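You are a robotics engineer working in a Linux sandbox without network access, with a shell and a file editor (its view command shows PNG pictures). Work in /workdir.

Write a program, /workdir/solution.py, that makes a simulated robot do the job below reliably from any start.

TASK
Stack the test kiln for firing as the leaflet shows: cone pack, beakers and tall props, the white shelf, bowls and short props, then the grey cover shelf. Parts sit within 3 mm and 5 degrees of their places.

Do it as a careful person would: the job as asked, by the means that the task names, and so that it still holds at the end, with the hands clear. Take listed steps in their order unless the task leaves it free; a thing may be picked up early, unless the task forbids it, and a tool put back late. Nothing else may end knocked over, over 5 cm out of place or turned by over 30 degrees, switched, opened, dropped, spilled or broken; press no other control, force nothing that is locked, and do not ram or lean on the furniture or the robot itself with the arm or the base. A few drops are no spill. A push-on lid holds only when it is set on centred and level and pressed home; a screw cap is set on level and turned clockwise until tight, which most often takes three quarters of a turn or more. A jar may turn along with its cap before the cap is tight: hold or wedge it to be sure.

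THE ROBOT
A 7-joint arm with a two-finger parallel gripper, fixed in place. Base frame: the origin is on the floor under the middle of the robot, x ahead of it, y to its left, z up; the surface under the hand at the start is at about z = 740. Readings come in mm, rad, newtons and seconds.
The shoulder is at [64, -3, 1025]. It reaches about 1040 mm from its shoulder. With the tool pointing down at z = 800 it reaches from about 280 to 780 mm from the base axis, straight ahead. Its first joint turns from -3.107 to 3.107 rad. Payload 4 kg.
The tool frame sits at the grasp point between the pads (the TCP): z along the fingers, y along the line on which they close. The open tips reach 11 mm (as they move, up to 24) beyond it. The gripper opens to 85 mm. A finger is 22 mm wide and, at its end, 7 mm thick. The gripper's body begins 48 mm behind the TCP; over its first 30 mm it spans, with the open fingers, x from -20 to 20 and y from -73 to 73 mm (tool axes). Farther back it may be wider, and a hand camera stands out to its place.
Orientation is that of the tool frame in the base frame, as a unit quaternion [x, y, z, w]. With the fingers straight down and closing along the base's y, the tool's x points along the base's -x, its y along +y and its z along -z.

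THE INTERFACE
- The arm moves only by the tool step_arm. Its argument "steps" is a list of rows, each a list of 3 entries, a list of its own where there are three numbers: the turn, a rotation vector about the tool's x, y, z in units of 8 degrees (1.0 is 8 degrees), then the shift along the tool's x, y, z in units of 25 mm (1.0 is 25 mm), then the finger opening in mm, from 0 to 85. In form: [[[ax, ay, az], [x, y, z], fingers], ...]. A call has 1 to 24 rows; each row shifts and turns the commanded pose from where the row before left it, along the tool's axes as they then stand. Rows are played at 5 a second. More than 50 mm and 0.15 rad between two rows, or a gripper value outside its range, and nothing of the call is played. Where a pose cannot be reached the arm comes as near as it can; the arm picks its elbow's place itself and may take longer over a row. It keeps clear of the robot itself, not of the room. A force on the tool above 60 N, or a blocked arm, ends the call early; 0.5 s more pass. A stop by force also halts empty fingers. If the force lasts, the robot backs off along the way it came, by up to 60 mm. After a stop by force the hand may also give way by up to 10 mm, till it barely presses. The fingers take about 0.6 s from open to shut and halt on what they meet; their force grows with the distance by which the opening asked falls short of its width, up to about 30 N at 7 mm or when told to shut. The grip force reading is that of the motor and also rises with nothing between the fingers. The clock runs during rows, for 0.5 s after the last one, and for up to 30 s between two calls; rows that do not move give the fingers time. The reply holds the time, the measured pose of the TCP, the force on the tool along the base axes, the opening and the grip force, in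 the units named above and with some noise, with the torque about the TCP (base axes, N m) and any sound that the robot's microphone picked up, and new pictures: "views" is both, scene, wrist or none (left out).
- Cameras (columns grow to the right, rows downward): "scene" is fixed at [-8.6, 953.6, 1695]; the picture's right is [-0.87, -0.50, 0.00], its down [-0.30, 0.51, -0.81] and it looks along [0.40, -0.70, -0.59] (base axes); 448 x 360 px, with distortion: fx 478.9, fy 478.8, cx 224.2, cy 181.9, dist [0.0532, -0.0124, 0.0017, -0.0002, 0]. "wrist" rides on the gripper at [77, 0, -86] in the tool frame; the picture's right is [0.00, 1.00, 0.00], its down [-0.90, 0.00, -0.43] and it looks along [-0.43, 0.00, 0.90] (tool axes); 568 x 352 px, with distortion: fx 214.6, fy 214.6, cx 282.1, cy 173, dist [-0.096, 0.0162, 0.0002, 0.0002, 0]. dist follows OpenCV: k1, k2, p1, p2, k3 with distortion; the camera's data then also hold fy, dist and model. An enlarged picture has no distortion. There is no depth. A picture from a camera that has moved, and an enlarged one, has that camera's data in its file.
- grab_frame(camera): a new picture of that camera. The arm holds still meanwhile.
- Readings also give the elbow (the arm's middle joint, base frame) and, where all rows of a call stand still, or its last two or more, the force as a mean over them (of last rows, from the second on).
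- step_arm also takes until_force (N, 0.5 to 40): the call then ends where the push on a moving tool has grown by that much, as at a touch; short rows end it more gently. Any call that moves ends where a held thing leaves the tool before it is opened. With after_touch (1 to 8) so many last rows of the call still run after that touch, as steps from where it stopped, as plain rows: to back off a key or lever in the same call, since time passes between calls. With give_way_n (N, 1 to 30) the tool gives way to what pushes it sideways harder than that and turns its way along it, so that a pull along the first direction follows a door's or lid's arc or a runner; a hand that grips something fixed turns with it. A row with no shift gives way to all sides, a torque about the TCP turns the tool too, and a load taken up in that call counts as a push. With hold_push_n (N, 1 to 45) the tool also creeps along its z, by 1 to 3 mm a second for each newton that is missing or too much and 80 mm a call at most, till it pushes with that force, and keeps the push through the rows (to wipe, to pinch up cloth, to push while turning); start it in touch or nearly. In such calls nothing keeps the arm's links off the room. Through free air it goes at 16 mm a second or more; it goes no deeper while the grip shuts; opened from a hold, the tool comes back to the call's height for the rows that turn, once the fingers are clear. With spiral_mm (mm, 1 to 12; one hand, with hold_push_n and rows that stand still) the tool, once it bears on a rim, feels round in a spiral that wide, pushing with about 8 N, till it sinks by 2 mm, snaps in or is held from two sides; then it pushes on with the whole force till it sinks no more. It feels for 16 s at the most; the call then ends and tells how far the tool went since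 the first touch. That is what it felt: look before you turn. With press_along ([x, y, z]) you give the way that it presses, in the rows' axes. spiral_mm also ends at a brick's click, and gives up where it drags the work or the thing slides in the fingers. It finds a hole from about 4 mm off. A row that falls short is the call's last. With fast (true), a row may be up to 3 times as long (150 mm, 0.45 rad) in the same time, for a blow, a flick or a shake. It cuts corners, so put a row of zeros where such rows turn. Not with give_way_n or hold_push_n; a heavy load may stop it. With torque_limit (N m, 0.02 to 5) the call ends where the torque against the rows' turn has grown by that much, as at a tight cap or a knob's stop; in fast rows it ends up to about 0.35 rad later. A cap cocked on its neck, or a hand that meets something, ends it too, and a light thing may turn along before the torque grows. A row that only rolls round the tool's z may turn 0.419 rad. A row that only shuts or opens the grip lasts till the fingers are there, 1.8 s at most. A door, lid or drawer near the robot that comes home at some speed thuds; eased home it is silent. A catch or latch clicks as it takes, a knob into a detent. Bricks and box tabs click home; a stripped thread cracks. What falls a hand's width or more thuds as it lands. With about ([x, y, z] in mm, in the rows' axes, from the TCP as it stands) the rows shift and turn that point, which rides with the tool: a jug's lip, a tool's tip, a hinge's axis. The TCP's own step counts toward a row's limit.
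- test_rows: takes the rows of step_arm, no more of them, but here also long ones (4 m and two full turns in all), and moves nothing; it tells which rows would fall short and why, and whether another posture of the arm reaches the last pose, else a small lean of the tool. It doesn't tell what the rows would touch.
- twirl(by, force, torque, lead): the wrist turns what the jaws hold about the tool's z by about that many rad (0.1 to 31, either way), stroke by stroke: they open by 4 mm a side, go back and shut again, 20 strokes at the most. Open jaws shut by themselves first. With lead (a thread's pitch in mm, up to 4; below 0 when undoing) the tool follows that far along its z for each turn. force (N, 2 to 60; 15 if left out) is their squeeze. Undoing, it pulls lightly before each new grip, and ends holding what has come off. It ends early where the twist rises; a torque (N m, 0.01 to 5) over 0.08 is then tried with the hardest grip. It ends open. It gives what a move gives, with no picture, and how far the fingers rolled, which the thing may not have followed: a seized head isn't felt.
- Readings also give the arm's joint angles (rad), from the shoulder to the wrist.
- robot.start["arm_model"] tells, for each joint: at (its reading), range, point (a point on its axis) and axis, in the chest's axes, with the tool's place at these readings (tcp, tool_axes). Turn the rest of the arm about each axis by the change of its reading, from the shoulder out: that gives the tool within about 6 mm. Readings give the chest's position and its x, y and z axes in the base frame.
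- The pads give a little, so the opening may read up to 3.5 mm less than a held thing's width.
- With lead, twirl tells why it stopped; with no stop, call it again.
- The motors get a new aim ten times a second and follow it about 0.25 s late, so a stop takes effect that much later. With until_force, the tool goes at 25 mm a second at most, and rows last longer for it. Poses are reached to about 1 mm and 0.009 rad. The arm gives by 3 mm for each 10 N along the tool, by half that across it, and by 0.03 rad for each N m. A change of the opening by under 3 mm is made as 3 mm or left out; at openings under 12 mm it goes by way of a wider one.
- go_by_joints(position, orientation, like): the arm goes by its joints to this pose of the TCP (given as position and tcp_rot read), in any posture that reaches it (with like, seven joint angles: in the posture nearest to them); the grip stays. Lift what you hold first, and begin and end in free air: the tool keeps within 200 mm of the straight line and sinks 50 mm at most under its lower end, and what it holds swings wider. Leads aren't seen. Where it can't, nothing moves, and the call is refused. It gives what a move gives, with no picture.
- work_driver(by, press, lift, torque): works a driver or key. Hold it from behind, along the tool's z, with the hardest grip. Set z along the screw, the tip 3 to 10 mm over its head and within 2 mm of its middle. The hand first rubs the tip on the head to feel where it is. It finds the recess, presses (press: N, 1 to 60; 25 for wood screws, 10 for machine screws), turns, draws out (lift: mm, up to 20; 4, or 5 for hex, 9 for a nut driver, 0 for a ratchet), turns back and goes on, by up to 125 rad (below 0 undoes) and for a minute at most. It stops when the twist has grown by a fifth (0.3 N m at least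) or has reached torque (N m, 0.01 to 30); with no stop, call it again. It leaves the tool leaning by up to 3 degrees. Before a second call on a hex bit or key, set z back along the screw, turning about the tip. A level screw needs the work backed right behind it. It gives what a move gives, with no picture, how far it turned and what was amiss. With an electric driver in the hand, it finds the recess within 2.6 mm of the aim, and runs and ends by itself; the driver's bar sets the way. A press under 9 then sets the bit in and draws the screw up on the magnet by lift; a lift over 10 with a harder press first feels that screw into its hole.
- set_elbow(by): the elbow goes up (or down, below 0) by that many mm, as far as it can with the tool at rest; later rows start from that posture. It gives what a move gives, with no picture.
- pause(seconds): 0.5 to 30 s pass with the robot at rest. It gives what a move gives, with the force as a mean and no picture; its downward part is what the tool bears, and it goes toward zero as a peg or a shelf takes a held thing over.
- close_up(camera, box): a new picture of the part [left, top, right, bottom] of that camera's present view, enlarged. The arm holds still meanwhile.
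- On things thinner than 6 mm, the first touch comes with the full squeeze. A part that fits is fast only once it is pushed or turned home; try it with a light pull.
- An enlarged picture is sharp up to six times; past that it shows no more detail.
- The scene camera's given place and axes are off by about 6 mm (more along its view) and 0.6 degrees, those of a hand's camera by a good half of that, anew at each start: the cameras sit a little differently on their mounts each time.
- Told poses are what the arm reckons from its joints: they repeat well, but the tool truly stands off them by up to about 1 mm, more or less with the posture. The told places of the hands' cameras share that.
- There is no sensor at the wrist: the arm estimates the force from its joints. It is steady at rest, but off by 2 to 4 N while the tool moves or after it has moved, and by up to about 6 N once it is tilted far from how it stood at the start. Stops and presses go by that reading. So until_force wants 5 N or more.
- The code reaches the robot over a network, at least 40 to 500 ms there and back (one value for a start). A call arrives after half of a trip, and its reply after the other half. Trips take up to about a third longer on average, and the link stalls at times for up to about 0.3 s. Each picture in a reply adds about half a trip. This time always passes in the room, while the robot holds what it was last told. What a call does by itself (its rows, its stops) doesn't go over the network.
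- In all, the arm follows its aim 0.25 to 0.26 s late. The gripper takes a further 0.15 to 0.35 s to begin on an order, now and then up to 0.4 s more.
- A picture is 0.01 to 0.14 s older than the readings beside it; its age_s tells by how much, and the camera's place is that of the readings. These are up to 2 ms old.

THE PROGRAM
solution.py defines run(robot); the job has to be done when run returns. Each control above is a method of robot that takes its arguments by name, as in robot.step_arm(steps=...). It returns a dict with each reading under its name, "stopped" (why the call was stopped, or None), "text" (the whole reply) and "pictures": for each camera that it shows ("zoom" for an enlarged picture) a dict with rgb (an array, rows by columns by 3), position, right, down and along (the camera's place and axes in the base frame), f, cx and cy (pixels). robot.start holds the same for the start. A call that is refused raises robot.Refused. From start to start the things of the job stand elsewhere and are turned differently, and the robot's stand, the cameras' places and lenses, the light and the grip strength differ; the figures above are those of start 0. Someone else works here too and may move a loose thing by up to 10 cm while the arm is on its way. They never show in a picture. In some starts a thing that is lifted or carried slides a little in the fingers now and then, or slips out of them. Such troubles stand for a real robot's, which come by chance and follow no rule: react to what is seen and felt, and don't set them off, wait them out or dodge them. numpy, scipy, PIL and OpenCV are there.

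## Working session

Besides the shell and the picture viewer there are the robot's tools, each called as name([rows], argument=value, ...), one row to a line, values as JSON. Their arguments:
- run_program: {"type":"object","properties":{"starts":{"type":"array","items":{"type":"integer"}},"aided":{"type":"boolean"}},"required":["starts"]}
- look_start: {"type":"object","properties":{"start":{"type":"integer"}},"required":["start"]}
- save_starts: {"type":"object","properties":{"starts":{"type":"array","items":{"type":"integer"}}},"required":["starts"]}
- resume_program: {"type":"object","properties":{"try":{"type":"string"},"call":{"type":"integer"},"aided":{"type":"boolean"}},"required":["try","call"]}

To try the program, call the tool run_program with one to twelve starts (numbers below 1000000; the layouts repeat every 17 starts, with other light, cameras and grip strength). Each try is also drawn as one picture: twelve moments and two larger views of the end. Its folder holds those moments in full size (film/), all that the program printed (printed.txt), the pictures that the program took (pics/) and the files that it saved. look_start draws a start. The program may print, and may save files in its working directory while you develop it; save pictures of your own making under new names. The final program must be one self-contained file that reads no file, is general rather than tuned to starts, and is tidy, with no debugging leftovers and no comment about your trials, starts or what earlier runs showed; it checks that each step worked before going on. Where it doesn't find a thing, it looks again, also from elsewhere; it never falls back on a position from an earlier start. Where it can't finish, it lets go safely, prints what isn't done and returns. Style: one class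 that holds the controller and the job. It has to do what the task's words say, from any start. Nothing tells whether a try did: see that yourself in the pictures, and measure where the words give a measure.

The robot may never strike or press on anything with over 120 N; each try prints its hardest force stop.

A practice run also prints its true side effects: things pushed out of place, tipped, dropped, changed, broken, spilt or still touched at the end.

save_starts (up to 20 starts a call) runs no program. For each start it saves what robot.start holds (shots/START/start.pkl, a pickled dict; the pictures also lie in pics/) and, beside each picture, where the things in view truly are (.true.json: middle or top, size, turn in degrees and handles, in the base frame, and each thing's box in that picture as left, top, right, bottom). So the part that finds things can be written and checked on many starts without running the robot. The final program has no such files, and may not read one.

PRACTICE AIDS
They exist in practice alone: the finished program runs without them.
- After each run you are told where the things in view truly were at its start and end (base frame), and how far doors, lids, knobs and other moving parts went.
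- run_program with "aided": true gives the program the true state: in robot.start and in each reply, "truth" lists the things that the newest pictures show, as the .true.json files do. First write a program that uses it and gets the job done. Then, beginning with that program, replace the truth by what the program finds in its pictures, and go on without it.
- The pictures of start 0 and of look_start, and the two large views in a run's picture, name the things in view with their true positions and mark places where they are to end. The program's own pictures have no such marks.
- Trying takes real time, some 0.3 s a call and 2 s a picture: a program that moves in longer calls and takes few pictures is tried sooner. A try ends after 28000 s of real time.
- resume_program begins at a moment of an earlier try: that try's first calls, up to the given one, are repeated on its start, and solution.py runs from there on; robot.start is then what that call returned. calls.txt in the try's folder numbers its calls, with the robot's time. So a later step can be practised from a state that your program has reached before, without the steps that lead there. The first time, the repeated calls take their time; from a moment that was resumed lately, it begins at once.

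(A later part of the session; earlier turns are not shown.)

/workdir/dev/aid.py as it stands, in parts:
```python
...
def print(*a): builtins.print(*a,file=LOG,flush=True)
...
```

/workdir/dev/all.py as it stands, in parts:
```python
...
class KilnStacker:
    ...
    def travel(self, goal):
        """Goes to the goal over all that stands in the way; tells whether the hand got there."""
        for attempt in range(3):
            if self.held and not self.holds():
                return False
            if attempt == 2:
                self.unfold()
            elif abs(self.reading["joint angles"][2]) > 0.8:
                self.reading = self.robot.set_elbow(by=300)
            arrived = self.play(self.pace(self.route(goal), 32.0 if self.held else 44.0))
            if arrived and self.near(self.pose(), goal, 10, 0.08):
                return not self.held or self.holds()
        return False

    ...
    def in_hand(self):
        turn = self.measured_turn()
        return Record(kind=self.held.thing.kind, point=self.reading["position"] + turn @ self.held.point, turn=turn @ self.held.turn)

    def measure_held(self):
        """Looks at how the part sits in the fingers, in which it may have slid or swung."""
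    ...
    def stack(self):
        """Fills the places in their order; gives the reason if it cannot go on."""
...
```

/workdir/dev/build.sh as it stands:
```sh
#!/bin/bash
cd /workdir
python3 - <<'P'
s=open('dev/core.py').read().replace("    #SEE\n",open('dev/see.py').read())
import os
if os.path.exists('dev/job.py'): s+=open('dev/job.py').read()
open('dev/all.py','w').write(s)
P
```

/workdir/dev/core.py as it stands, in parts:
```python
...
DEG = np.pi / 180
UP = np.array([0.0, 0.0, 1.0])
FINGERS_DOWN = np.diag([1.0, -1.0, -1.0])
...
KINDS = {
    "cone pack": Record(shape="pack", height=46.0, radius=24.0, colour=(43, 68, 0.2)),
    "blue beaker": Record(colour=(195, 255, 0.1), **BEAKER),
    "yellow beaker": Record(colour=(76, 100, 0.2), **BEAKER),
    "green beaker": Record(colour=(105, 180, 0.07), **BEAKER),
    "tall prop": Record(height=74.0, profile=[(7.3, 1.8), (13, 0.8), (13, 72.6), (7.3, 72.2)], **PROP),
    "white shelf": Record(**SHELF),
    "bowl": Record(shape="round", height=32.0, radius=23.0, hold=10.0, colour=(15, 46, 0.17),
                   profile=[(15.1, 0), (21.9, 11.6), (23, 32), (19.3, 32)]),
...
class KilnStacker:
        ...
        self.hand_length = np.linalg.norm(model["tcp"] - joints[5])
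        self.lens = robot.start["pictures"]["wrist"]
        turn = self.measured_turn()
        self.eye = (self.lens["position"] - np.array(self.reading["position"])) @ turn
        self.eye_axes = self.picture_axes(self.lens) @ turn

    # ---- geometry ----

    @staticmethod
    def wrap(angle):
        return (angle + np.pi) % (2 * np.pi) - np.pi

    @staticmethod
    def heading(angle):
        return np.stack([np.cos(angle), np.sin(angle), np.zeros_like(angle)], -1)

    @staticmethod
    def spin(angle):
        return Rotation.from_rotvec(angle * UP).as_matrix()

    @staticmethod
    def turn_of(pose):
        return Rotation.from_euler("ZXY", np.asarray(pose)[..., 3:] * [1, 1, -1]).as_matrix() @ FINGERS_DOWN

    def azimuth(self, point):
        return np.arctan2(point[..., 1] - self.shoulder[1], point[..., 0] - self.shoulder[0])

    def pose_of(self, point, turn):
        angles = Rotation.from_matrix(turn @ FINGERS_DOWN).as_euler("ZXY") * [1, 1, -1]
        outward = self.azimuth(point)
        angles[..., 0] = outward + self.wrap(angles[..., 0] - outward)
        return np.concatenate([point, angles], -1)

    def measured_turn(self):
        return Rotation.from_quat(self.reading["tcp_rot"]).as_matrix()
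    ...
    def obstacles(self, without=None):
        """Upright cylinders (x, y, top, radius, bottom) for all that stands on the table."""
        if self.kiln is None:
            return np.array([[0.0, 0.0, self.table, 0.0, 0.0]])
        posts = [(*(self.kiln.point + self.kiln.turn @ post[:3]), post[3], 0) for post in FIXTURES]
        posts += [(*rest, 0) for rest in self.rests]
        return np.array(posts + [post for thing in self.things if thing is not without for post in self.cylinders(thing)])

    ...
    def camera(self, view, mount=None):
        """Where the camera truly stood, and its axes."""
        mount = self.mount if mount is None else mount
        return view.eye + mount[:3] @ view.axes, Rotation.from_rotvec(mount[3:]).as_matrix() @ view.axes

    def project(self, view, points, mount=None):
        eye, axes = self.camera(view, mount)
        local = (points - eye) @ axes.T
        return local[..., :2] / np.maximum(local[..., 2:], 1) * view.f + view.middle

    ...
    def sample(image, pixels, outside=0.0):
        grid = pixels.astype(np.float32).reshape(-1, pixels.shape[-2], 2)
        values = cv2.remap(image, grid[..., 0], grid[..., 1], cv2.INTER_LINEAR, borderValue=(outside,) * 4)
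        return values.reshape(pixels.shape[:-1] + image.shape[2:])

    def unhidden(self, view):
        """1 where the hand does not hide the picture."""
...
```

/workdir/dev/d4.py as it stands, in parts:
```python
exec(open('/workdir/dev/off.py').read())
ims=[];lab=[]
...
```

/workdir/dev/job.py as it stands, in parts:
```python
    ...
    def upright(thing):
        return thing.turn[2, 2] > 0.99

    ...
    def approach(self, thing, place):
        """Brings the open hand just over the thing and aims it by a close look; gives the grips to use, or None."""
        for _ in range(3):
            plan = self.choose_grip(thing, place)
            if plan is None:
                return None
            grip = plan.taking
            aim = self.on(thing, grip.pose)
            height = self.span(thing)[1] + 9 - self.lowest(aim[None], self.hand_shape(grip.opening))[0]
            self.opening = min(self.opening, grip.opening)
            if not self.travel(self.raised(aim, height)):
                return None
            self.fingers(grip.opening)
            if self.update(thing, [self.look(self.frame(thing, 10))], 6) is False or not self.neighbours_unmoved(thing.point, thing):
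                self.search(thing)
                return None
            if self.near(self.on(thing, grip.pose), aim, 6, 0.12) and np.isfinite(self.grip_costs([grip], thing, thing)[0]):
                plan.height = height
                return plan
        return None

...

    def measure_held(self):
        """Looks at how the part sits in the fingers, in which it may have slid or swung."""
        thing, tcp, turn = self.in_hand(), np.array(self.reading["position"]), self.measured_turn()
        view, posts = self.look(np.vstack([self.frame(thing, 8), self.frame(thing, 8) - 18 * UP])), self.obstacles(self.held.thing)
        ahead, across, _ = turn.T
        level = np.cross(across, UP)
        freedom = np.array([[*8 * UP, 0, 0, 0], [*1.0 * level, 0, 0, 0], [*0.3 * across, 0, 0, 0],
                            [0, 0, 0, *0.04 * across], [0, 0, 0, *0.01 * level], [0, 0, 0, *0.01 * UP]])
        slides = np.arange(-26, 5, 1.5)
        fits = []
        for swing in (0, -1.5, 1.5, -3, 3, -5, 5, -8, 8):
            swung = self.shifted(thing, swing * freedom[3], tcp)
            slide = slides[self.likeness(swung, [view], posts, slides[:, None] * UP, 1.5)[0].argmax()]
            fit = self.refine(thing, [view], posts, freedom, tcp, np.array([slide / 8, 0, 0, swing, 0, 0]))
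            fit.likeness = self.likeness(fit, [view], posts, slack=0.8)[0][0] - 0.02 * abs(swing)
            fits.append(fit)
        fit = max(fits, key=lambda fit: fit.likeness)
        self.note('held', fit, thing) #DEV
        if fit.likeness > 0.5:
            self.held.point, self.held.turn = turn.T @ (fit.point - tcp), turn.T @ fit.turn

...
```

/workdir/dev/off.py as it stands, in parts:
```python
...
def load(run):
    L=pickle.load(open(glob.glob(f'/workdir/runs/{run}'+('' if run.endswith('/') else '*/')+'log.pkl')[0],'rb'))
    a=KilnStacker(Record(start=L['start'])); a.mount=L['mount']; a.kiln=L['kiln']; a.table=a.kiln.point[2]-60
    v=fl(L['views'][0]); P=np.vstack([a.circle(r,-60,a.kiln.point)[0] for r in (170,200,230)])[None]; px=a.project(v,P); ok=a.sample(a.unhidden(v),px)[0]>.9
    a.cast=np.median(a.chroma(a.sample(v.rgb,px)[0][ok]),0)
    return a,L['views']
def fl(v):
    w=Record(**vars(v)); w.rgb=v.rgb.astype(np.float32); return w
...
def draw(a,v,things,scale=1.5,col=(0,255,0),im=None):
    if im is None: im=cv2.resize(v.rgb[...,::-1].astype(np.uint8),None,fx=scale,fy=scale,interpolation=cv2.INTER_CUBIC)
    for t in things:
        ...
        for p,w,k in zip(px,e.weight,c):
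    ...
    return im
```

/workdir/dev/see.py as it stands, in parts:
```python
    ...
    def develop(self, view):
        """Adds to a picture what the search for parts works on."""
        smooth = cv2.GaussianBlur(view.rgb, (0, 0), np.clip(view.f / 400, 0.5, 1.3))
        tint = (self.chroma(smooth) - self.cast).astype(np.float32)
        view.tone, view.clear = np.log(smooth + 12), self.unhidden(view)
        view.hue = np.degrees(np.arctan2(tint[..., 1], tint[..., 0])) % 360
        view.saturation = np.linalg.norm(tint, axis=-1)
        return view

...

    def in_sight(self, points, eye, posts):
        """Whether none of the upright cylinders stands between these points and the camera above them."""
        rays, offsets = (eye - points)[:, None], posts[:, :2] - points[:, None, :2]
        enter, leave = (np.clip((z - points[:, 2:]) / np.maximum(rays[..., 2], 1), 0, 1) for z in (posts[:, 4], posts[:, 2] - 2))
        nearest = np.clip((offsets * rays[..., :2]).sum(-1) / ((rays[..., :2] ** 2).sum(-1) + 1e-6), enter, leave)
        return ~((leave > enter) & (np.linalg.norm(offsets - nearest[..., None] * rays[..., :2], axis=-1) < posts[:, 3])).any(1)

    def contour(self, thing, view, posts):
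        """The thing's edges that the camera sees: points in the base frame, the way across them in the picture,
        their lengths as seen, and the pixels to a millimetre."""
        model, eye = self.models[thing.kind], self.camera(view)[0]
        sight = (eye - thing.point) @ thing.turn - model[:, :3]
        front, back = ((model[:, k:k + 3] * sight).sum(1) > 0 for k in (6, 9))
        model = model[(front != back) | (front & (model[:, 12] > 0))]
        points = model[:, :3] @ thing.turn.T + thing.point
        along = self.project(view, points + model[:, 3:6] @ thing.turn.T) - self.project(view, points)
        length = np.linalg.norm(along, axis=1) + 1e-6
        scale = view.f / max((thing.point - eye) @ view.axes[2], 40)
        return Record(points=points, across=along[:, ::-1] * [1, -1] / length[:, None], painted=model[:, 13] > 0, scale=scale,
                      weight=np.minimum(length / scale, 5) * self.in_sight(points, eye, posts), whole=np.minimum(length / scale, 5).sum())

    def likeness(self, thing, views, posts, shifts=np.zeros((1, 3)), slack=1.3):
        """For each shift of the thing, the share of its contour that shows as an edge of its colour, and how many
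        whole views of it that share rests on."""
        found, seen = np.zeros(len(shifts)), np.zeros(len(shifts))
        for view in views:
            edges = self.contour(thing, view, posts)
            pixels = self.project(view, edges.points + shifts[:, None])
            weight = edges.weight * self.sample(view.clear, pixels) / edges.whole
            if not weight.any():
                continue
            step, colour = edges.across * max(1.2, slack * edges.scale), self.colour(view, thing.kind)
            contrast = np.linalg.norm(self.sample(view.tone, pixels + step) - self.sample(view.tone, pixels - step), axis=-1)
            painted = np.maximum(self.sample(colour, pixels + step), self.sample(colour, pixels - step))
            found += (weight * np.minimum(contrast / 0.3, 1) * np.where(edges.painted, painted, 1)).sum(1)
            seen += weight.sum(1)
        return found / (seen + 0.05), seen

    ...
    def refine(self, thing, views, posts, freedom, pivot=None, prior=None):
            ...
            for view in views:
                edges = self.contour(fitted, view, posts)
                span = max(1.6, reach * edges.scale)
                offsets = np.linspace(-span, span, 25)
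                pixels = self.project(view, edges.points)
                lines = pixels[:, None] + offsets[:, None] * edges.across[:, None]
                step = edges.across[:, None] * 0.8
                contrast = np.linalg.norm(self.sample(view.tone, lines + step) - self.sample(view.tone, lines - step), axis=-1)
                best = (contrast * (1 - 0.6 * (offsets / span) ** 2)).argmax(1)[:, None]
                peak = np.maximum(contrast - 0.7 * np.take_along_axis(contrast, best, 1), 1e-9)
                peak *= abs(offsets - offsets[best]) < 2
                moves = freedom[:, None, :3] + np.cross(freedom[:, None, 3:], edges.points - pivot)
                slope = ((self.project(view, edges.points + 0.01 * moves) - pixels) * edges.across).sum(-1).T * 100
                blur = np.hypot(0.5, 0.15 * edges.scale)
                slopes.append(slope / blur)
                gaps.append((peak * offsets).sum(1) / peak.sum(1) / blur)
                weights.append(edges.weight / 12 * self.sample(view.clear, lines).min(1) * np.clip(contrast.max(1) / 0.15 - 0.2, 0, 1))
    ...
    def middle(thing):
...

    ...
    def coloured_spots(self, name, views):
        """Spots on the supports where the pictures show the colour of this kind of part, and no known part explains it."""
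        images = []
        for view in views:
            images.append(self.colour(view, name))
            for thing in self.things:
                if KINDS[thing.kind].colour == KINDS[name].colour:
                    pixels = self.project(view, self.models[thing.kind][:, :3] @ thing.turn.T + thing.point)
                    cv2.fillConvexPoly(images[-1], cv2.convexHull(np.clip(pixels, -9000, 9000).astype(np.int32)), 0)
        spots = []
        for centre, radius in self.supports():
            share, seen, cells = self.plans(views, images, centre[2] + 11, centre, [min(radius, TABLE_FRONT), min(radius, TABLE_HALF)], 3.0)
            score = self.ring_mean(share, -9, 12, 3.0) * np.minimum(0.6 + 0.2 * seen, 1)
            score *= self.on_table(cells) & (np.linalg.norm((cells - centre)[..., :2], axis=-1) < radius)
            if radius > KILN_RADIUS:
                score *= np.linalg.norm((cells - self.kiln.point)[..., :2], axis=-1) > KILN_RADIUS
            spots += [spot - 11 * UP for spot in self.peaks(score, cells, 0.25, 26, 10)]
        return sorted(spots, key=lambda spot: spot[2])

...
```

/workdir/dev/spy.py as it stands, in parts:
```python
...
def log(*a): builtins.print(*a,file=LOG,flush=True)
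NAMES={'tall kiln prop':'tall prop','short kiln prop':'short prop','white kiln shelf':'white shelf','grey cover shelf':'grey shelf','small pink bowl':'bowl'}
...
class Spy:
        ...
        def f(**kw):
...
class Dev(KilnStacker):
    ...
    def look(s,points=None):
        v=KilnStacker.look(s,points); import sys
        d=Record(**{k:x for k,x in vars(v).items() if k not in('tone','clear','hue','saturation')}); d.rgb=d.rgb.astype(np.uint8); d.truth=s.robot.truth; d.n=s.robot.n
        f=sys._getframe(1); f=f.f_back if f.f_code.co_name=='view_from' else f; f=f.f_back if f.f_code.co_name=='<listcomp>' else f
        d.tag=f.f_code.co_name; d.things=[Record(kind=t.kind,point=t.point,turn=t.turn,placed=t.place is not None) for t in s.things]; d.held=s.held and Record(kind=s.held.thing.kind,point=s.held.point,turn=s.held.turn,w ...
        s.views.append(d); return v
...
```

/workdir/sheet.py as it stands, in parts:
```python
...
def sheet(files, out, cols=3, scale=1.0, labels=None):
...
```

View /workdir/v/a.png

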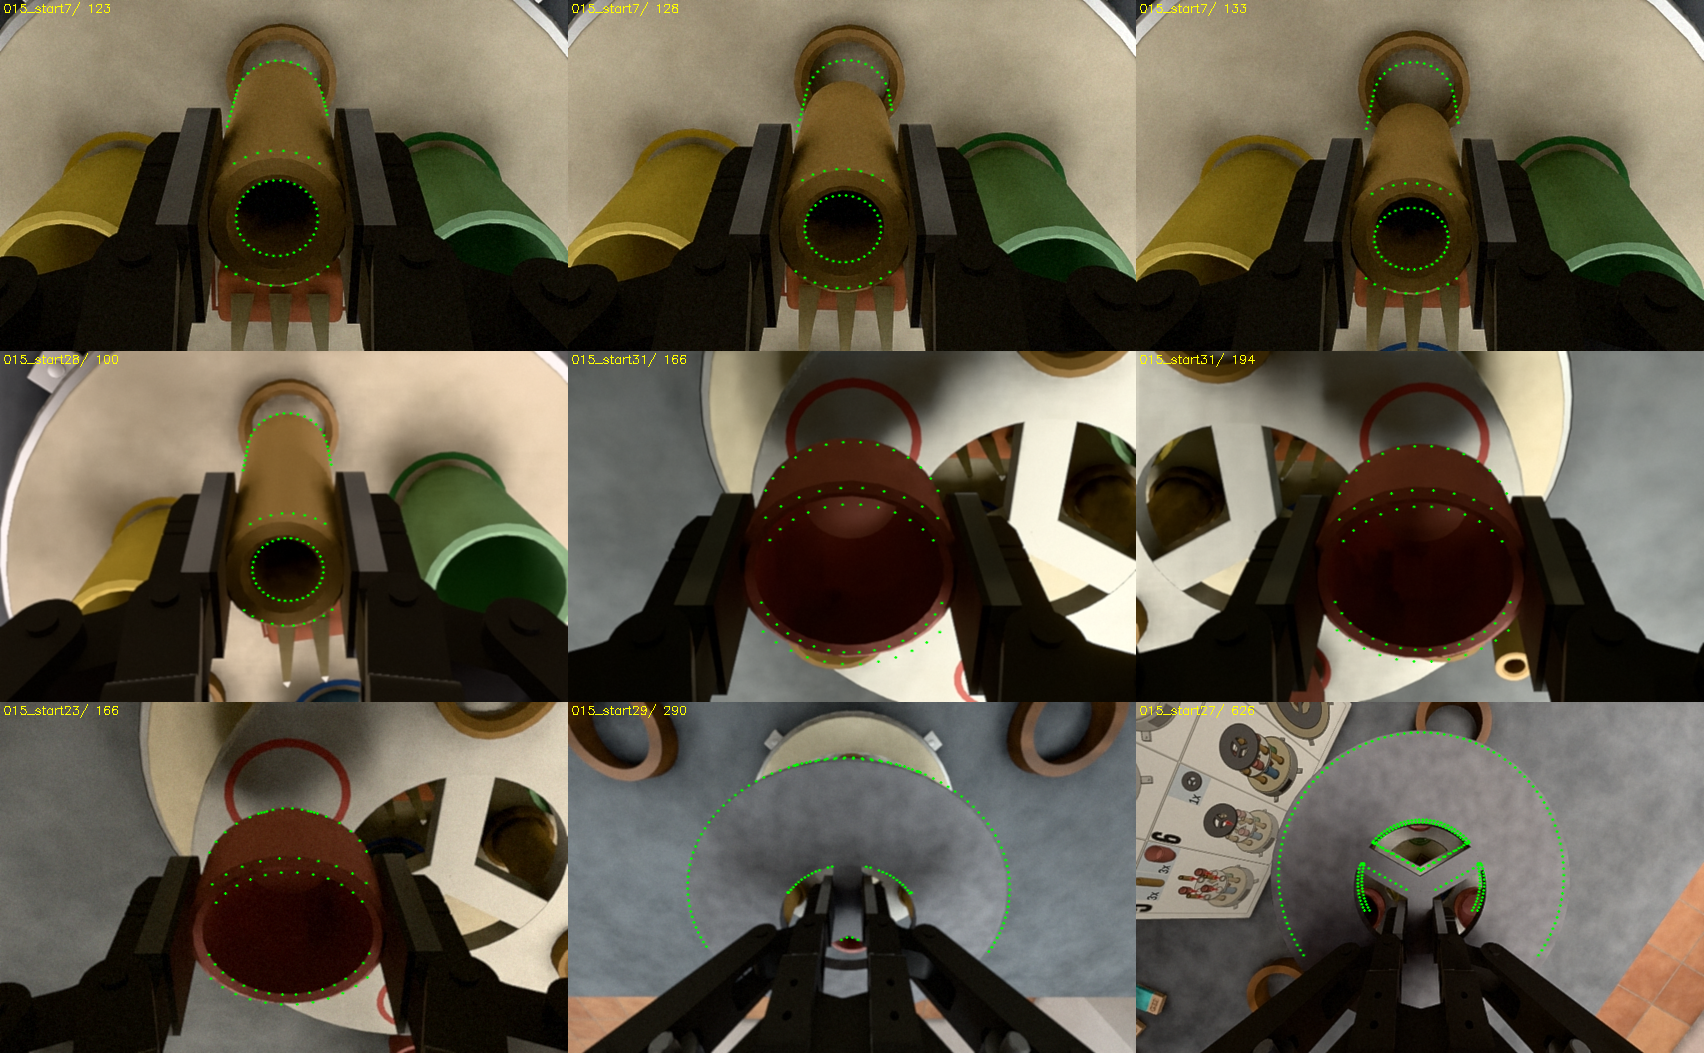

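```bash
cd /workdir; cat > dev/d5.py <<'E'
exec(open('/workdir/dev/off.py').read())
class Off(KilnStacker):
    def note(s,what,fit,b=None): s.fit=fit
    def look(s,p=None): return s.v
    def on_kiln(s): return []
R=[]
for d in sorted(glob.glob(f'/workdir/runs/{sys.argv[1]}*/')):
    run=d.split('/')[-2]+'/'; a,V=load(run); a.__class__=Off; E=[]
    for v in V:
        if v.tag!='measure_held' or v.n>int(sys.argv[2]): continue
        a.v=a.develop(fl(v)); a.things=[Record(kind=t.kind,point=t.point,turn=t.turn,place=None) for t in v.things]; a.rests=v.rests
        a.reading=dict(position=v.tcp,tcp_rot=Rotation.from_matrix(v.turn).as_quat(),width=v.width)
        m=[t for t,u in zip(a.things,v.things) if t.kind==v.held.kind and not u.placed][0]
        a.held=Record(thing=m,point=v.held.point,turn=v.held.turn,width=v.held.width); p=a.in_hand(); a.measure_held(); f=a.fit
        c=[t for t in v.truth if NAMES.get(t['name'],t['name'])==f.kind]; mid=a.middle(f)+UP*{'grey shelf':-3.5}.get(f.kind,0)
        if not c: continue
        t=min(c,key=lambda t:np.linalg.norm(np.array(t['centre'])-mid))
        E.append((v.n,f.kind,f.likeness,mid-t['centre'],np.degrees(np.arccos(min(1,f.turn[2,2]))),t['tilt'],f.point-p.point))
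    off=np.median([e[3] for e in E],0)
    for n,k,l,e,ti,tt,mv in E:
        R.append((k,l,*(e-off),abs(ti-tt)))
        if l<.6 or np.linalg.norm(e-off)>1.7 or abs(ti-tt)>2: print(run,n,k,'%.2f'%l,'err',e-off,'tilt %.1f'%ti,tt,'moved',mv)
for k in KINDS:
    X=np.array([r[1:] for r in R if r[0]==k]); print(k,len(X),'like min %.2f'%X[:,0].min(),X.mean(0),X.std(0))
E
python3 - <<'E'
s=open('dev/off.py').read()
s=s.replace("    return a,L['views']","    a.cast=L.get('cast',a.cast)\n    return a,L['views']")
open('dev/off.py','w').write(s)
s=open('dev/core.py').read()
s=s.replace("colour=(15, 46, 0.17)","colour=(15, 55, 0.17)")
s=s.replace('''        angles = Rotation.from_matrix(turn @ FINGERS_DOWN).as_euler("ZXY") * [1, 1, -1]
        outward = self.azimuth(point)
        angles[..., 0] = outward + self.wrap(angles[..., 0] - outward)
        return np.concatenate([point, angles], -1)
''','''        outward = self.azimuth(point)
        yaw = outward + self.wrap(np.arctan2(turn[..., 0, 1], -turn[..., 1, 1]) - outward)
        roll, lean = np.arcsin(np.clip(-turn[..., 2, 1], -1, 1)), np.arctan2(turn[..., 2, 0], -turn[..., 2, 2])
        return np.concatenate([point, np.stack([yaw, roll, lean], -1)], -1)
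''')
open('dev/core.py','w').write(s)
s=open('dev/see.py').read()
old=s[s.index("    def contour(self"):s.index("    def likeness(")]
new='''    def contour(self, thing, view, posts):
        """The thing's edges that the camera sees: points in the base frame, the way outward across them in the picture,
        their lengths as seen, and the pixels to a millimetre."""
        model, eye = self.models[thing.kind], self.camera(view)[0]
        sight = (eye - thing.point) @ thing.turn - model[:, :3]
        front, back = ((model[:, k:k + 3] * sight).sum(1) > 0 for k in (6, 9))
        shown = (front != back) | (front & (model[:, 12] > 0))
        model, outline = model[shown], (front != back)[shown]
        points = model[:, :3] @ thing.turn.T + thing.point
        along, outward = (self.project(view, points + way @ thing.turn.T) - self.project(view, points)
                          for way in (model[:, 3:6], model[:, 6:9] + model[:, 9:12]))
        length = np.linalg.norm(along, axis=1) + 1e-6
        across = along[:, ::-1] * [1, -1] / length[:, None]
        across[(across * outward).sum(1) < 0] *= -1
        scale = view.f / max((thing.point - eye) @ view.axes[2], 40)
        length = np.minimum(length / scale, 5)
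        return Record(points=points, across=across, painted=model[:, 13] > 0, outline=outline, scale=scale,
                      weight=length * self.in_sight(points, eye, posts), whole=length.sum())

'''
s=s.replace(old,new)
s=s.replace("painted = np.maximum(self.sample(colour, pixels + step), self.sample(colour, pixels - step))","painted = np.maximum(self.sample(colour, pixels + step) * ~edges.outline, self.sample(colour, pixels - step))")
s=s.replace('''                best = (contrast * (1 - 0.6''','''                colour = self.colour(view, thing.kind)
                inverse = np.maximum(self.sample(colour, lines + 2 * step) - self.sample(colour, lines - 2 * step), 0)
                contrast *= 1 - 0.9 * inverse * (edges.outline & edges.painted)[:, None]
                best = (contrast * (1 - 0.6''')
old=s[s.index("    @staticmethod\n    def colour("):s.index("    def in_sight")]
new='''    @staticmethod
    def colour(view, name):
        """How much each pixel has the colour of this kind of part."""
        if name not in view.colours:
            low, high, pale = KINDS[name].colour or (-9, 369, 1e-9)
            view.colours[name] = (np.clip((view.saturation / pale - 1) / 0.75, 0, 1)
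                                  * np.clip(np.minimum(view.hue - low, high - view.hue) / 4 + 0.6, 0, 1))
        return view.colours[name]

'''
s=s.replace(old,new).replace("view.tone, view.clear = np.log(smooth + 12), self.unhidden(view)","view.tone, view.clear, view.colours = np.log(smooth + 12), self.unhidden(view), {}")
s=s.replace("images.append(self.colour(view, name))","images.append(self.colour(view, name).copy())")
s=s.replace('''    @staticmethod
    def shifted(''','''    def coloured_share(self, thing, views):
        """The share of the thing's visible surface that has its colour, and how much of the surface that is."""
        model, posts = self.models[thing.kind], self.obstacles(thing)
        points = model[:, :3] @ thing.turn.T + thing.point
        found = seen = 0.0
        for view in views:
            eye, pixels = self.camera(view)[0], self.project(view, points)
            facing = ((model[:, 9:12] @ thing.turn.T) * (eye - points)).sum(1) > 0.3 * np.linalg.norm(eye - thing.point)
            weight = facing * model[:, 13] * self.in_sight(points, eye, posts) * self.sample(view.clear, pixels)
            found, seen = found + weight @ self.sample(self.colour(view, thing.kind), pixels), seen + weight.sum()
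        return found / (seen + 1), seen / len(model)

    @staticmethod
    def shifted(''')
open('dev/see.py','w').write(s)
s=open('dev/spy.py').read()
s=s.replace("'hue','saturation')","'hue','saturation','colours')")
open('dev/spy.py','w').write(s)
E
dev/build.sh; cat > dev/d8.py <<'E'
exec(open('/workdir/dev/off.py').read())
a,V=load('015_start13/'); P=np.random.default_rng(0).normal(size=(5,6))*[100,100,100,.8,.4,.6]+[500,0,900,0,0,0]; print(abs(a.pose_of(P[:,:3],a.turn_of(P))-P).max())
R={}
for d in sorted(glob.glob(f'/workdir/runs/015*/')):
    run=d.split('/')[-2]+'/'; a,V=load(run); C=[v for v in V if v.tag=='check_stack']
    for k in range(0,min(len(C),9),3):
        W=[a.develop(fl(v)) for v in C[k:k+3]]; a.things=[Record(kind=t.kind,point=t.point,turn=t.turn,place=None) for t in C[k].things]
        top=max([t.point[2] for t in a.on_kiln() if 'shelf' in t.kind]+[0])
        for t in a.on_kiln():
            if t.point[2]<top-20 and 'shelf' not in t.kind:
                r=a.coloured_share(t,W); p=t.point; s=[]
                for ang in range(0,360,60):
                    t.point=p+30*a.heading(np.float64(ang*DEG)); s.append(a.coloured_share(t,W)[0])
                t.point=p; R.setdefault(t.kind,[]).append((*r,*s))
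for k,x in R.items(): x=np.array(x); print(k,len(x),'share',np.sort(x[x[:,1]>.03,0])[:6],'seen',np.percentile(x[:,1],[0,50,100]),'displaced',np.percentile(x[:,2:],[25,50,75,90]))
E
python3 dev/d8.py; time python3 dev/d5.py 015 320
```

```text
2.220446049250313e-16
cone pack 18 share [] seen [0. 0. 0.] displaced [0.   0.   0.   0.03]
blue beaker 18 share [0.87 0.91 0.91 0.92 0.92 0.93] seen [0.1  0.14 0.18] displaced [0.07 0.12 0.2  0.29]
yellow beaker 18 share [0.96 0.97 0.97 0.97 0.98 0.98] seen [0.12 0.15 0.17] displaced [0.21 0.34 0.76 0.93]
green beaker 18 share [0.9  0.91 0.91 0.91 0.95 0.96] seen [0.09 0.12 0.17] displaced [0.15 0.22 0.27 0.83]
tall prop 54 share [0.73 0.78 0.78 0.79 0.83 0.84] seen [0.   0.16 0.24] displaced [0.31 0.52 0.82 0.96]
short prop 18 share [0.96 0.96 0.96 0.97 0.97 0.98] seen [0.   0.15 0.22] displaced [0.09 0.2  0.36 0.53]
bowl 18 share [0.97 0.98 0.98 0.98 0.98 0.98] seen [0.11 0.18 0.23] displaced [0.15 0.23 0.29 0.39]
015_start13/ 60 cone pack 0.90 err [ 0.88 -0.16  1.53] tilt 0.6 0 moved [-0.34 -1.14  0.74]
015_start13/ 146 tall prop 0.74 err [-0.26  0.46 -1.98] tilt 0.1 1 moved [ 0.51 -0.85 -1.76]
015_start23/ 44 cone pack 0.86 err [ 0.27 -0.42  3.04] tilt 1.1 0 moved [0.88 0.84 1.54]
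015_start26/ 59 cone pack 0.89 err [0.92 0.   1.44] tilt 0.4 0 moved [-1.3  -0.16 -2.09]
015_start28/ 100 tall prop 0.79 err [ 2.96 -0.59  1.21] tilt 5.9 0 moved [ 6.67 -1.    0.51]
015_start28/ 105 tall prop 0.75 err [ 7.73 -1.68  3.09] tilt 3.6 8 moved [ 6.91 -0.87  2.28]
015_start28/ 110 tall prop 0.71 err [ 2.68 -0.14 -0.76] tilt 7.2 14 moved [-9.77  2.45 -1.89]
015_start28/ 146 tall prop 0.81 err [-2.65  0.38 -2.71] tilt 2.2 0 moved [0.92 0.14 0.42]
015_start29/ 290 grey shelf 0.60 err [0.41 0.5  0.  ] tilt 1.5 0 moved [-0.31  0.64 -0.27]
015_start7/ 123 tall prop 0.70 err [ 1.8  -0.07 -0.96] tilt 5.4 1 moved [ 5.82 -0.7  -0.6 ]
015_start7/ 128 tall prop 0.73 err [6.53 0.39 1.85] tilt 4.0 7 moved [7.3  0.44 3.96]
015_start7/ 133 tall prop 0.80 err [11.25 -0.23  3.66] tilt 1.6 13 moved [ 5.14 -0.27  2.38]
015_start7/ 183 tall prop 0.92 err [ 0.56 -0.6   1.3 ] tilt 88.8 91 moved [ 0.44  0.01 -0.  ]
015_start7/ 220 tall prop 0.87 err [-0.38  1.66  0.83] tilt 2.5 1 moved [ 1.39 -1.37  0.65]
cone pack 13 like min 0.86 [ 0.88  0.35 -0.07  0.61  0.44] [0.01 0.49 0.34 0.92 0.25]
blue beaker 12 like min 0.81 [ 0.87  0.02  0.17 -0.18  0.53] [0.04 0.29 0.33 0.33 0.21]
yellow beaker 15 like min 0.83 [ 0.9   0.15 -0.22  0.09  0.39] [0.03 0.3  0.32 0.37 0.2 ]
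green beaker 12 like min 0.84 [ 0.87  0.12  0.09 -0.19  0.43] [0.02 0.27 0.41 0.39 0.2 ]
tall prop 44 like min 0.69 [0.82 0.66 0.03 0.25 1.28] [0.07 2.34 0.53 1.07 2.17]
white shelf 12 like min 0.80 [ 0.84  0.11  0.16 -0.43  0.47] [0.02 0.38 0.31 0.33 0.24]
bowl 39 like min 0.78 [ 0.87 -0.19  0.1  -0.48  0.45] [0.04 0.42 0.39 0.47 0.23]
short prop 51 like min 0.64 [ 0.84 -0.05 -0.02  0.3   0.41] [0.07 0.37 0.4  0.38 0.2 ]
grey shelf 7 like min 0.60 [ 0.74  0.06  0.17 -0.5   0.71] [0.09 0.37 0.43 0.39 0.44]
real	0m18.041s
user	0m17.582s
sys	0m0.579s
```

```bash
cd /workdir; cat > dev/d9.py <<'E'
exec(open('/workdir/dev/d5.py').read().split("R=[]")[0])
ims=[]
for run,ns in (('015_start7/',(123,128)),('015_start28/',(100,146))):
    a,V=load(run); a.__class__=Off
    for v in V:
        if v.tag!='measure_held' or v.n not in ns: continue
        a.v=a.develop(fl(v)); a.things=[Record(kind=t.kind,point=t.point,turn=t.turn,place=None) for t in v.things]; a.rests=v.rests
        a.reading=dict(position=v.tcp,tcp_rot=Rotation.from_matrix(v.turn).as_quat(),width=v.width)
        m=[t for t,u in zip(a.things,v.things) if t.kind==v.held.kind and not u.placed][0]
        a.held=Record(thing=m,point=v.held.point,turn=v.held.turn,width=v.held.width); p=a.in_hand(); a.measure_held(); f=a.fit
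        ims.append(draw(a,a.v,[f],2,(0,0,255),draw(a,a.v,[p],2))[:620,380:760])
        ims.append(cv2.resize(np.dstack([a.colour(a.v,'tall prop'),np.clip(a.v.saturation/1.5,0,1),0*a.v.hue])*255,None,fx=2,fy=2).astype(np.uint8)[:620,380:760])
sheet(ims,'/workdir/v/a.png',4,1.0)
E
python3 dev/d9.py
```

```text
(no output)
```

View /workdir/v/a.png

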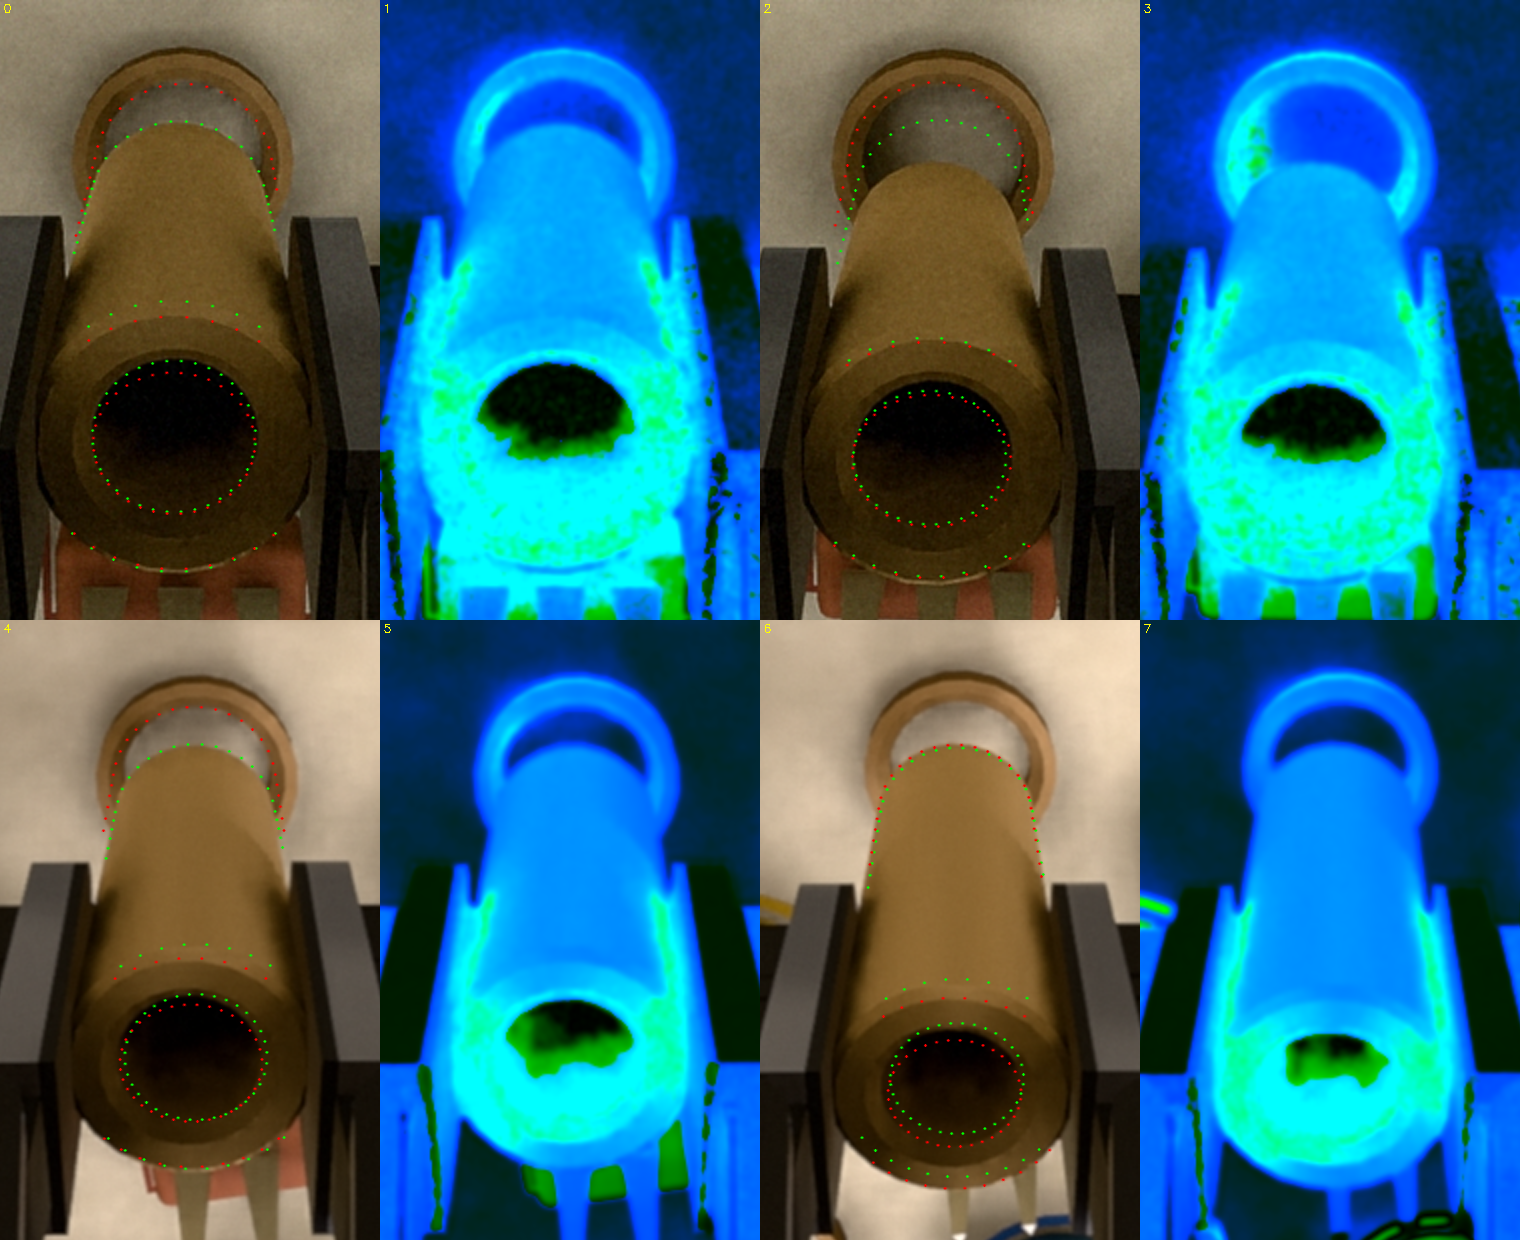

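```bash
cd /workdir; cat > dev/d10.py <<'E'
exec(open('/workdir/dev/off.py').read())
ims=[]
for run in ('015_start7/','015_start13/','015_start27/'):
    a,V=load(run)
    for v in V:
        T=[t for t in v.truth if 'prop' in t['name']]
        if v.tag in('approach','inspect') and len(ims)<12:
            for t in T:
                c=np.array(t['centre']); p=a.project(v,c)
                if np.linalg.norm(c-v.eye)<(260 if t['tilt']>45 else 190) and abs(p-[284,175]).max()<120 and (t['tilt']>45 or sum(1 for i in ims)<3 or run!='015_start7/'):
                    q=a.project(v,c+(t['tilt']<45)*UP*(37 if 'tall' in t['name'] else 25)); h=70 if t['tilt']<45 else 130
                    im=cv2.getRectSubPix(v.rgb[...,::-1].copy(),(2*h,2*h),tuple(map(float,q))); ims.append(cv2.resize(np.clip(im*1.5,0,255).astype(np.uint8),(420,420),interpolation=cv2.INTER_CUBIC)); break
sheet(ims,'/workdir/v/a.png',4,1.0)
E
python3 dev/d10.py
```

```text
(no output)
```

View /workdir/v/a.png

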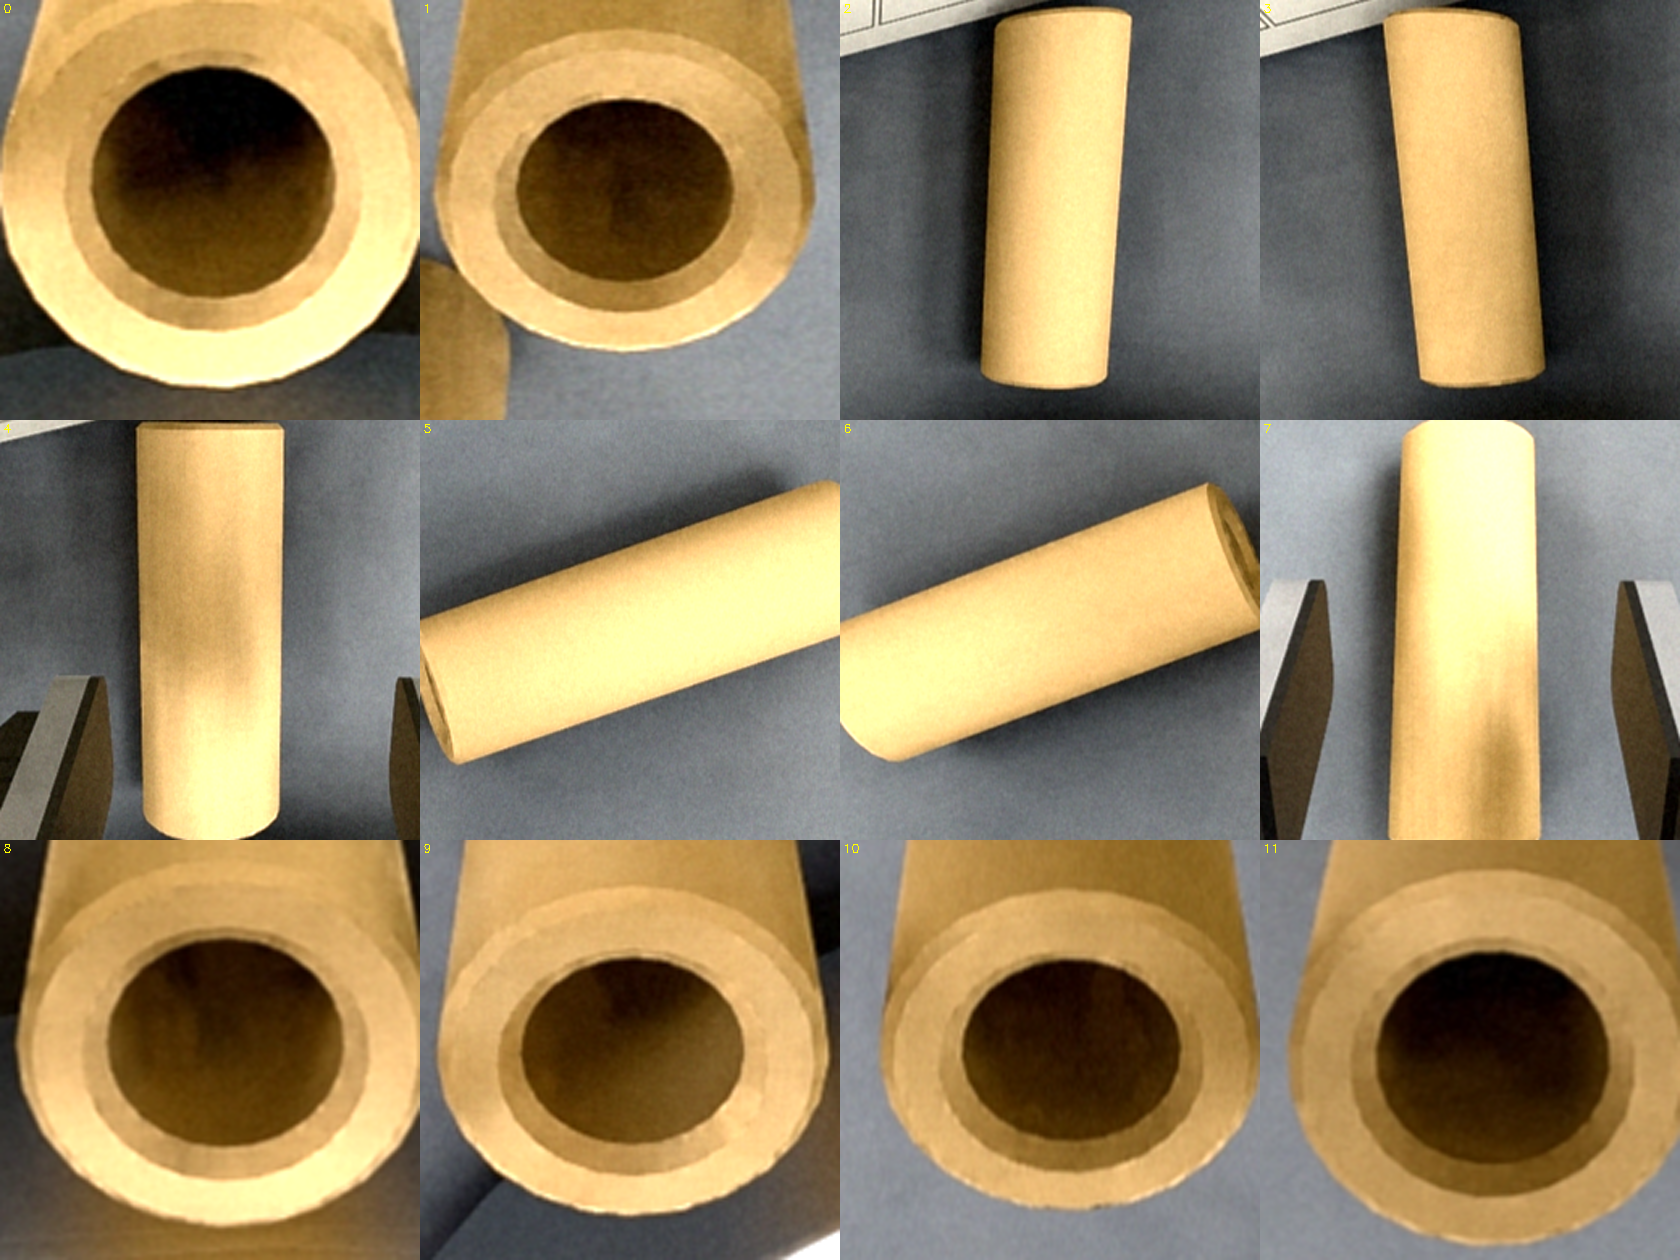

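```bash
cd /workdir; python3 - <<'E'
s=open('dev/see.py').read()
s=s.replace('''                colour = self.colour(view, thing.kind)
                inverse = np.maximum(self.sample(colour, lines + 2 * step) - self.sample(colour, lines - 2 * step), 0)
                contrast *= 1 - 0.9 * inverse * (edges.outline & edges.painted)[:, None]
''','''                contrast *= np.where((edges.outline & edges.painted)[:, None], self.polarity(view, thing.kind, lines, 2.5 * step), 1)
''')
s=s.replace('''            painted = np.maximum(self.sample(colour, pixels + step) * ~edges.outline, self.sample(colour, pixels - step))
''','''            inside, outside = self.sample(colour, pixels - step), self.sample(colour, pixels + step)
            painted = np.where(edges.outline, inside * self.polarity(view, thing.kind, pixels, step), np.maximum(inside, outside))
''')
s=s.replace('''    def in_sight(self''','''    def polarity(self, view, name, pixels, outward):
        """1 at edges that may be the outline of a part of this kind, and little where its colour is stronger outside."""
        inside, outside = (self.sample(self.colour(view, name), side) * self.sample(view.saturation, side)
                           for side in (pixels - outward, pixels + outward))
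        return np.clip(((inside + 0.05) / (outside + 0.05) - 0.55) / 0.3, 0.1, 1)

    def in_sight(self''')
open('dev/see.py','w').write(s)
s=open('dev/job.py').read()
s=s.replace('''    def measure_held(self):
        """Looks at how the part sits in the fingers, in which it may have slid or swung."""''','''    def measure_held(self, steady=False):
        """Looks at how the part sits in the fingers, in which it may have slid or, unless it hangs steady, swung."""''')
s=s.replace("for swing in (0, -1.5, 1.5, -3, 3, -5, 5, -8, 8):","for swing in [0] if steady else [0, -1.5, 1.5, -3, 3, -5, 5, -8, 8]:")
s=s.replace("[0, 0, 0, *0.04 * across]","[0, 0, 0, *(0.015 if steady else 0.04) * across]")
s=s.replace('''        for _ in range(3):
            self.measure_held()''','''        for attempt in range(3):
            self.measure_held(attempt == 0 and KINDS[thing.kind].shape == "round" and self.upright(thing) and self.upright(place))''')
open('dev/job.py','w').write(s)
E
dev/build.sh; python3 dev/d5.py 015 320; sed -i 's/a.measure_held()/a.measure_held(len(sys.argv)>3 and KINDS[m.kind].shape=="round" and a.upright(p))/' dev/d5.py;  python3 dev/d5.py 015 320 1 | grep -v cone
```

```text
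015_start13/ 60 cone pack 0.90 err [ 0.88 -0.17  1.5 ] tilt 0.6 0 moved [-0.35 -1.16  0.72]
015_start13/ 146 tall prop 0.74 err [-0.26  0.46 -1.98] tilt 0.1 1 moved [ 0.5  -0.85 -1.75]
015_start23/ 44 cone pack 0.85 err [ 0.31 -0.13  2.8 ] tilt 1.1 0 moved [0.88 1.02 1.33]
015_start23/ 131 tall prop 0.68 err [ 6.08 -0.66  2.55] tilt 9.0 0 moved [11.4  -1.    2.44]
015_start28/ 105 tall prop 0.74 err [ 8.87 -2.15  3.54] tilt 4.8 8 moved [ 8.66 -1.57  2.72]
015_start28/ 110 tall prop 0.71 err [ 2.8  -0.23 -0.69] tilt 7.2 14 moved [-9.76  2.46 -1.88]
015_start28/ 146 tall prop 0.81 err [-2.52  0.29 -2.61] tilt 2.1 0 moved [0.93 0.13 0.46]
015_start29/ 290 grey shelf 0.60 err [0.41 0.48 0.  ] tilt 1.5 0 moved [-0.31  0.64 -0.27]
015_start7/ 123 tall prop 0.68 err [5.79 0.08 2.47] tilt 9.1 1 moved [12.03 -0.27  3.13]
015_start7/ 128 tall prop 0.72 err [-2.43  0.58 -4.11] tilt 5.1 7 moved [-7.59  0.61 -1.95]
015_start7/ 133 tall prop 0.68 err [ 8.48 -0.11  1.99] tilt 1.1 13 moved [0.52 0.04 0.7 ]
015_start7/ 183 tall prop 0.92 err [ 0.68 -0.65  1.3 ] tilt 88.8 91 moved [ 0.44  0.01 -0.  ]
015_start7/ 220 tall prop 0.87 err [-0.25  1.57  0.78] tilt 2.5 1 moved [ 1.4  -1.42  0.6 ]
cone pack 13 like min 0.85 [ 0.88  0.39 -0.06  0.59  0.43] [0.02 0.48 0.32 0.85 0.27]
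blue beaker 12 like min 0.80 [ 0.87  0.06  0.17 -0.18  0.53] [0.04 0.28 0.29 0.33 0.21]
yellow beaker 15 like min 0.83 [ 0.9   0.18 -0.22  0.1   0.39] [0.03 0.31 0.32 0.35 0.2 ]
green beaker 12 like min 0.84 [ 0.87  0.15  0.09 -0.18  0.43] [0.02 0.26 0.43 0.39 0.2 ]
tall prop 44 like min 0.68 [0.81 0.58 0.02 0.19 1.39] [0.07 2.29 0.57 1.23 2.53]
white shelf 12 like min 0.80 [ 0.84  0.15  0.17 -0.43  0.47] [0.02 0.37 0.31 0.34 0.24]
bowl 39 like min 0.78 [ 0.87 -0.16  0.1  -0.48  0.46] [0.04 0.41 0.38 0.47 0.23]
short prop 51 like min 0.63 [ 0.84 -0.02 -0.01  0.3   0.41] [0.08 0.36 0.4  0.39 0.2 ]
grey shelf 7 like min 0.60 [ 0.74  0.06  0.16 -0.5   0.71] [0.09 0.37 0.43 0.39 0.44]
015_start13/ 146 tall prop 0.74 err [-0.22  0.45 -1.87] tilt 0.1 1 moved [ 0.52 -0.86 -1.64]
015_start27/ 162 tall prop 0.61 err [ 0.6  -0.74  4.61] tilt 0.5 1 moved [0.74 1.08 4.33]
015_start28/ 105 tall prop 0.67 err [ 3.48 -0.87  0.51] tilt 0.5 8 moved [ 0.04  0.5  -0.39]
015_start28/ 110 tall prop 0.63 err [ 9.08 -1.71  2.09] tilt 1.1 14 moved [ 0.32 -0.13  0.66]
015_start29/ 290 grey shelf 0.60 err [0.41 0.48 0.  ] tilt 1.5 0 moved [-0.31  0.64 -0.27]
015_start7/ 128 tall prop 0.66 err [ 3.46  0.01 -0.5 ] tilt 1.1 7 moved [ 2.27 -0.28  1.52]
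015_start7/ 133 tall prop 0.69 err [ 8.62 -0.02  2.04] tilt 1.0 13 moved [0.79 0.2  0.75]
015_start7/ 183 tall prop 0.92 err [ 0.67 -0.64  1.3 ] tilt 88.8 91 moved [ 0.44  0.01 -0.  ]
blue beaker 12 like min 0.80 [ 0.87  0.05  0.17 -0.19  0.53] [0.04 0.28 0.31 0.32 0.21]
yellow beaker 15 like min 0.83 [ 0.9   0.17 -0.22  0.08  0.38] [0.03 0.32 0.33 0.35 0.16]
green beaker 12 like min 0.84 [ 0.87  0.15  0.09 -0.19  0.43] [0.02 0.26 0.41 0.37 0.19]
tall prop 44 like min 0.61 [0.8  0.5  0.01 0.33 1.28] [0.09 2.   0.53 0.97 2.79]
white shelf 12 like min 0.80 [ 0.84  0.14  0.16 -0.43  0.47] [0.02 0.37 0.32 0.33 0.24]
bowl 39 like min 0.78 [ 0.87 -0.15  0.09 -0.47  0.46] [0.04 0.4  0.38 0.45 0.23]
short prop 51 like min 0.63 [ 0.84 -0.03 -0.01  0.31  0.39] [0.08 0.34 0.4  0.38 0.2 ]
grey shelf 7 like min 0.60 [ 0.74  0.06  0.16 -0.5   0.71] [0.09 0.37 0.43 0.39 0.44]
```

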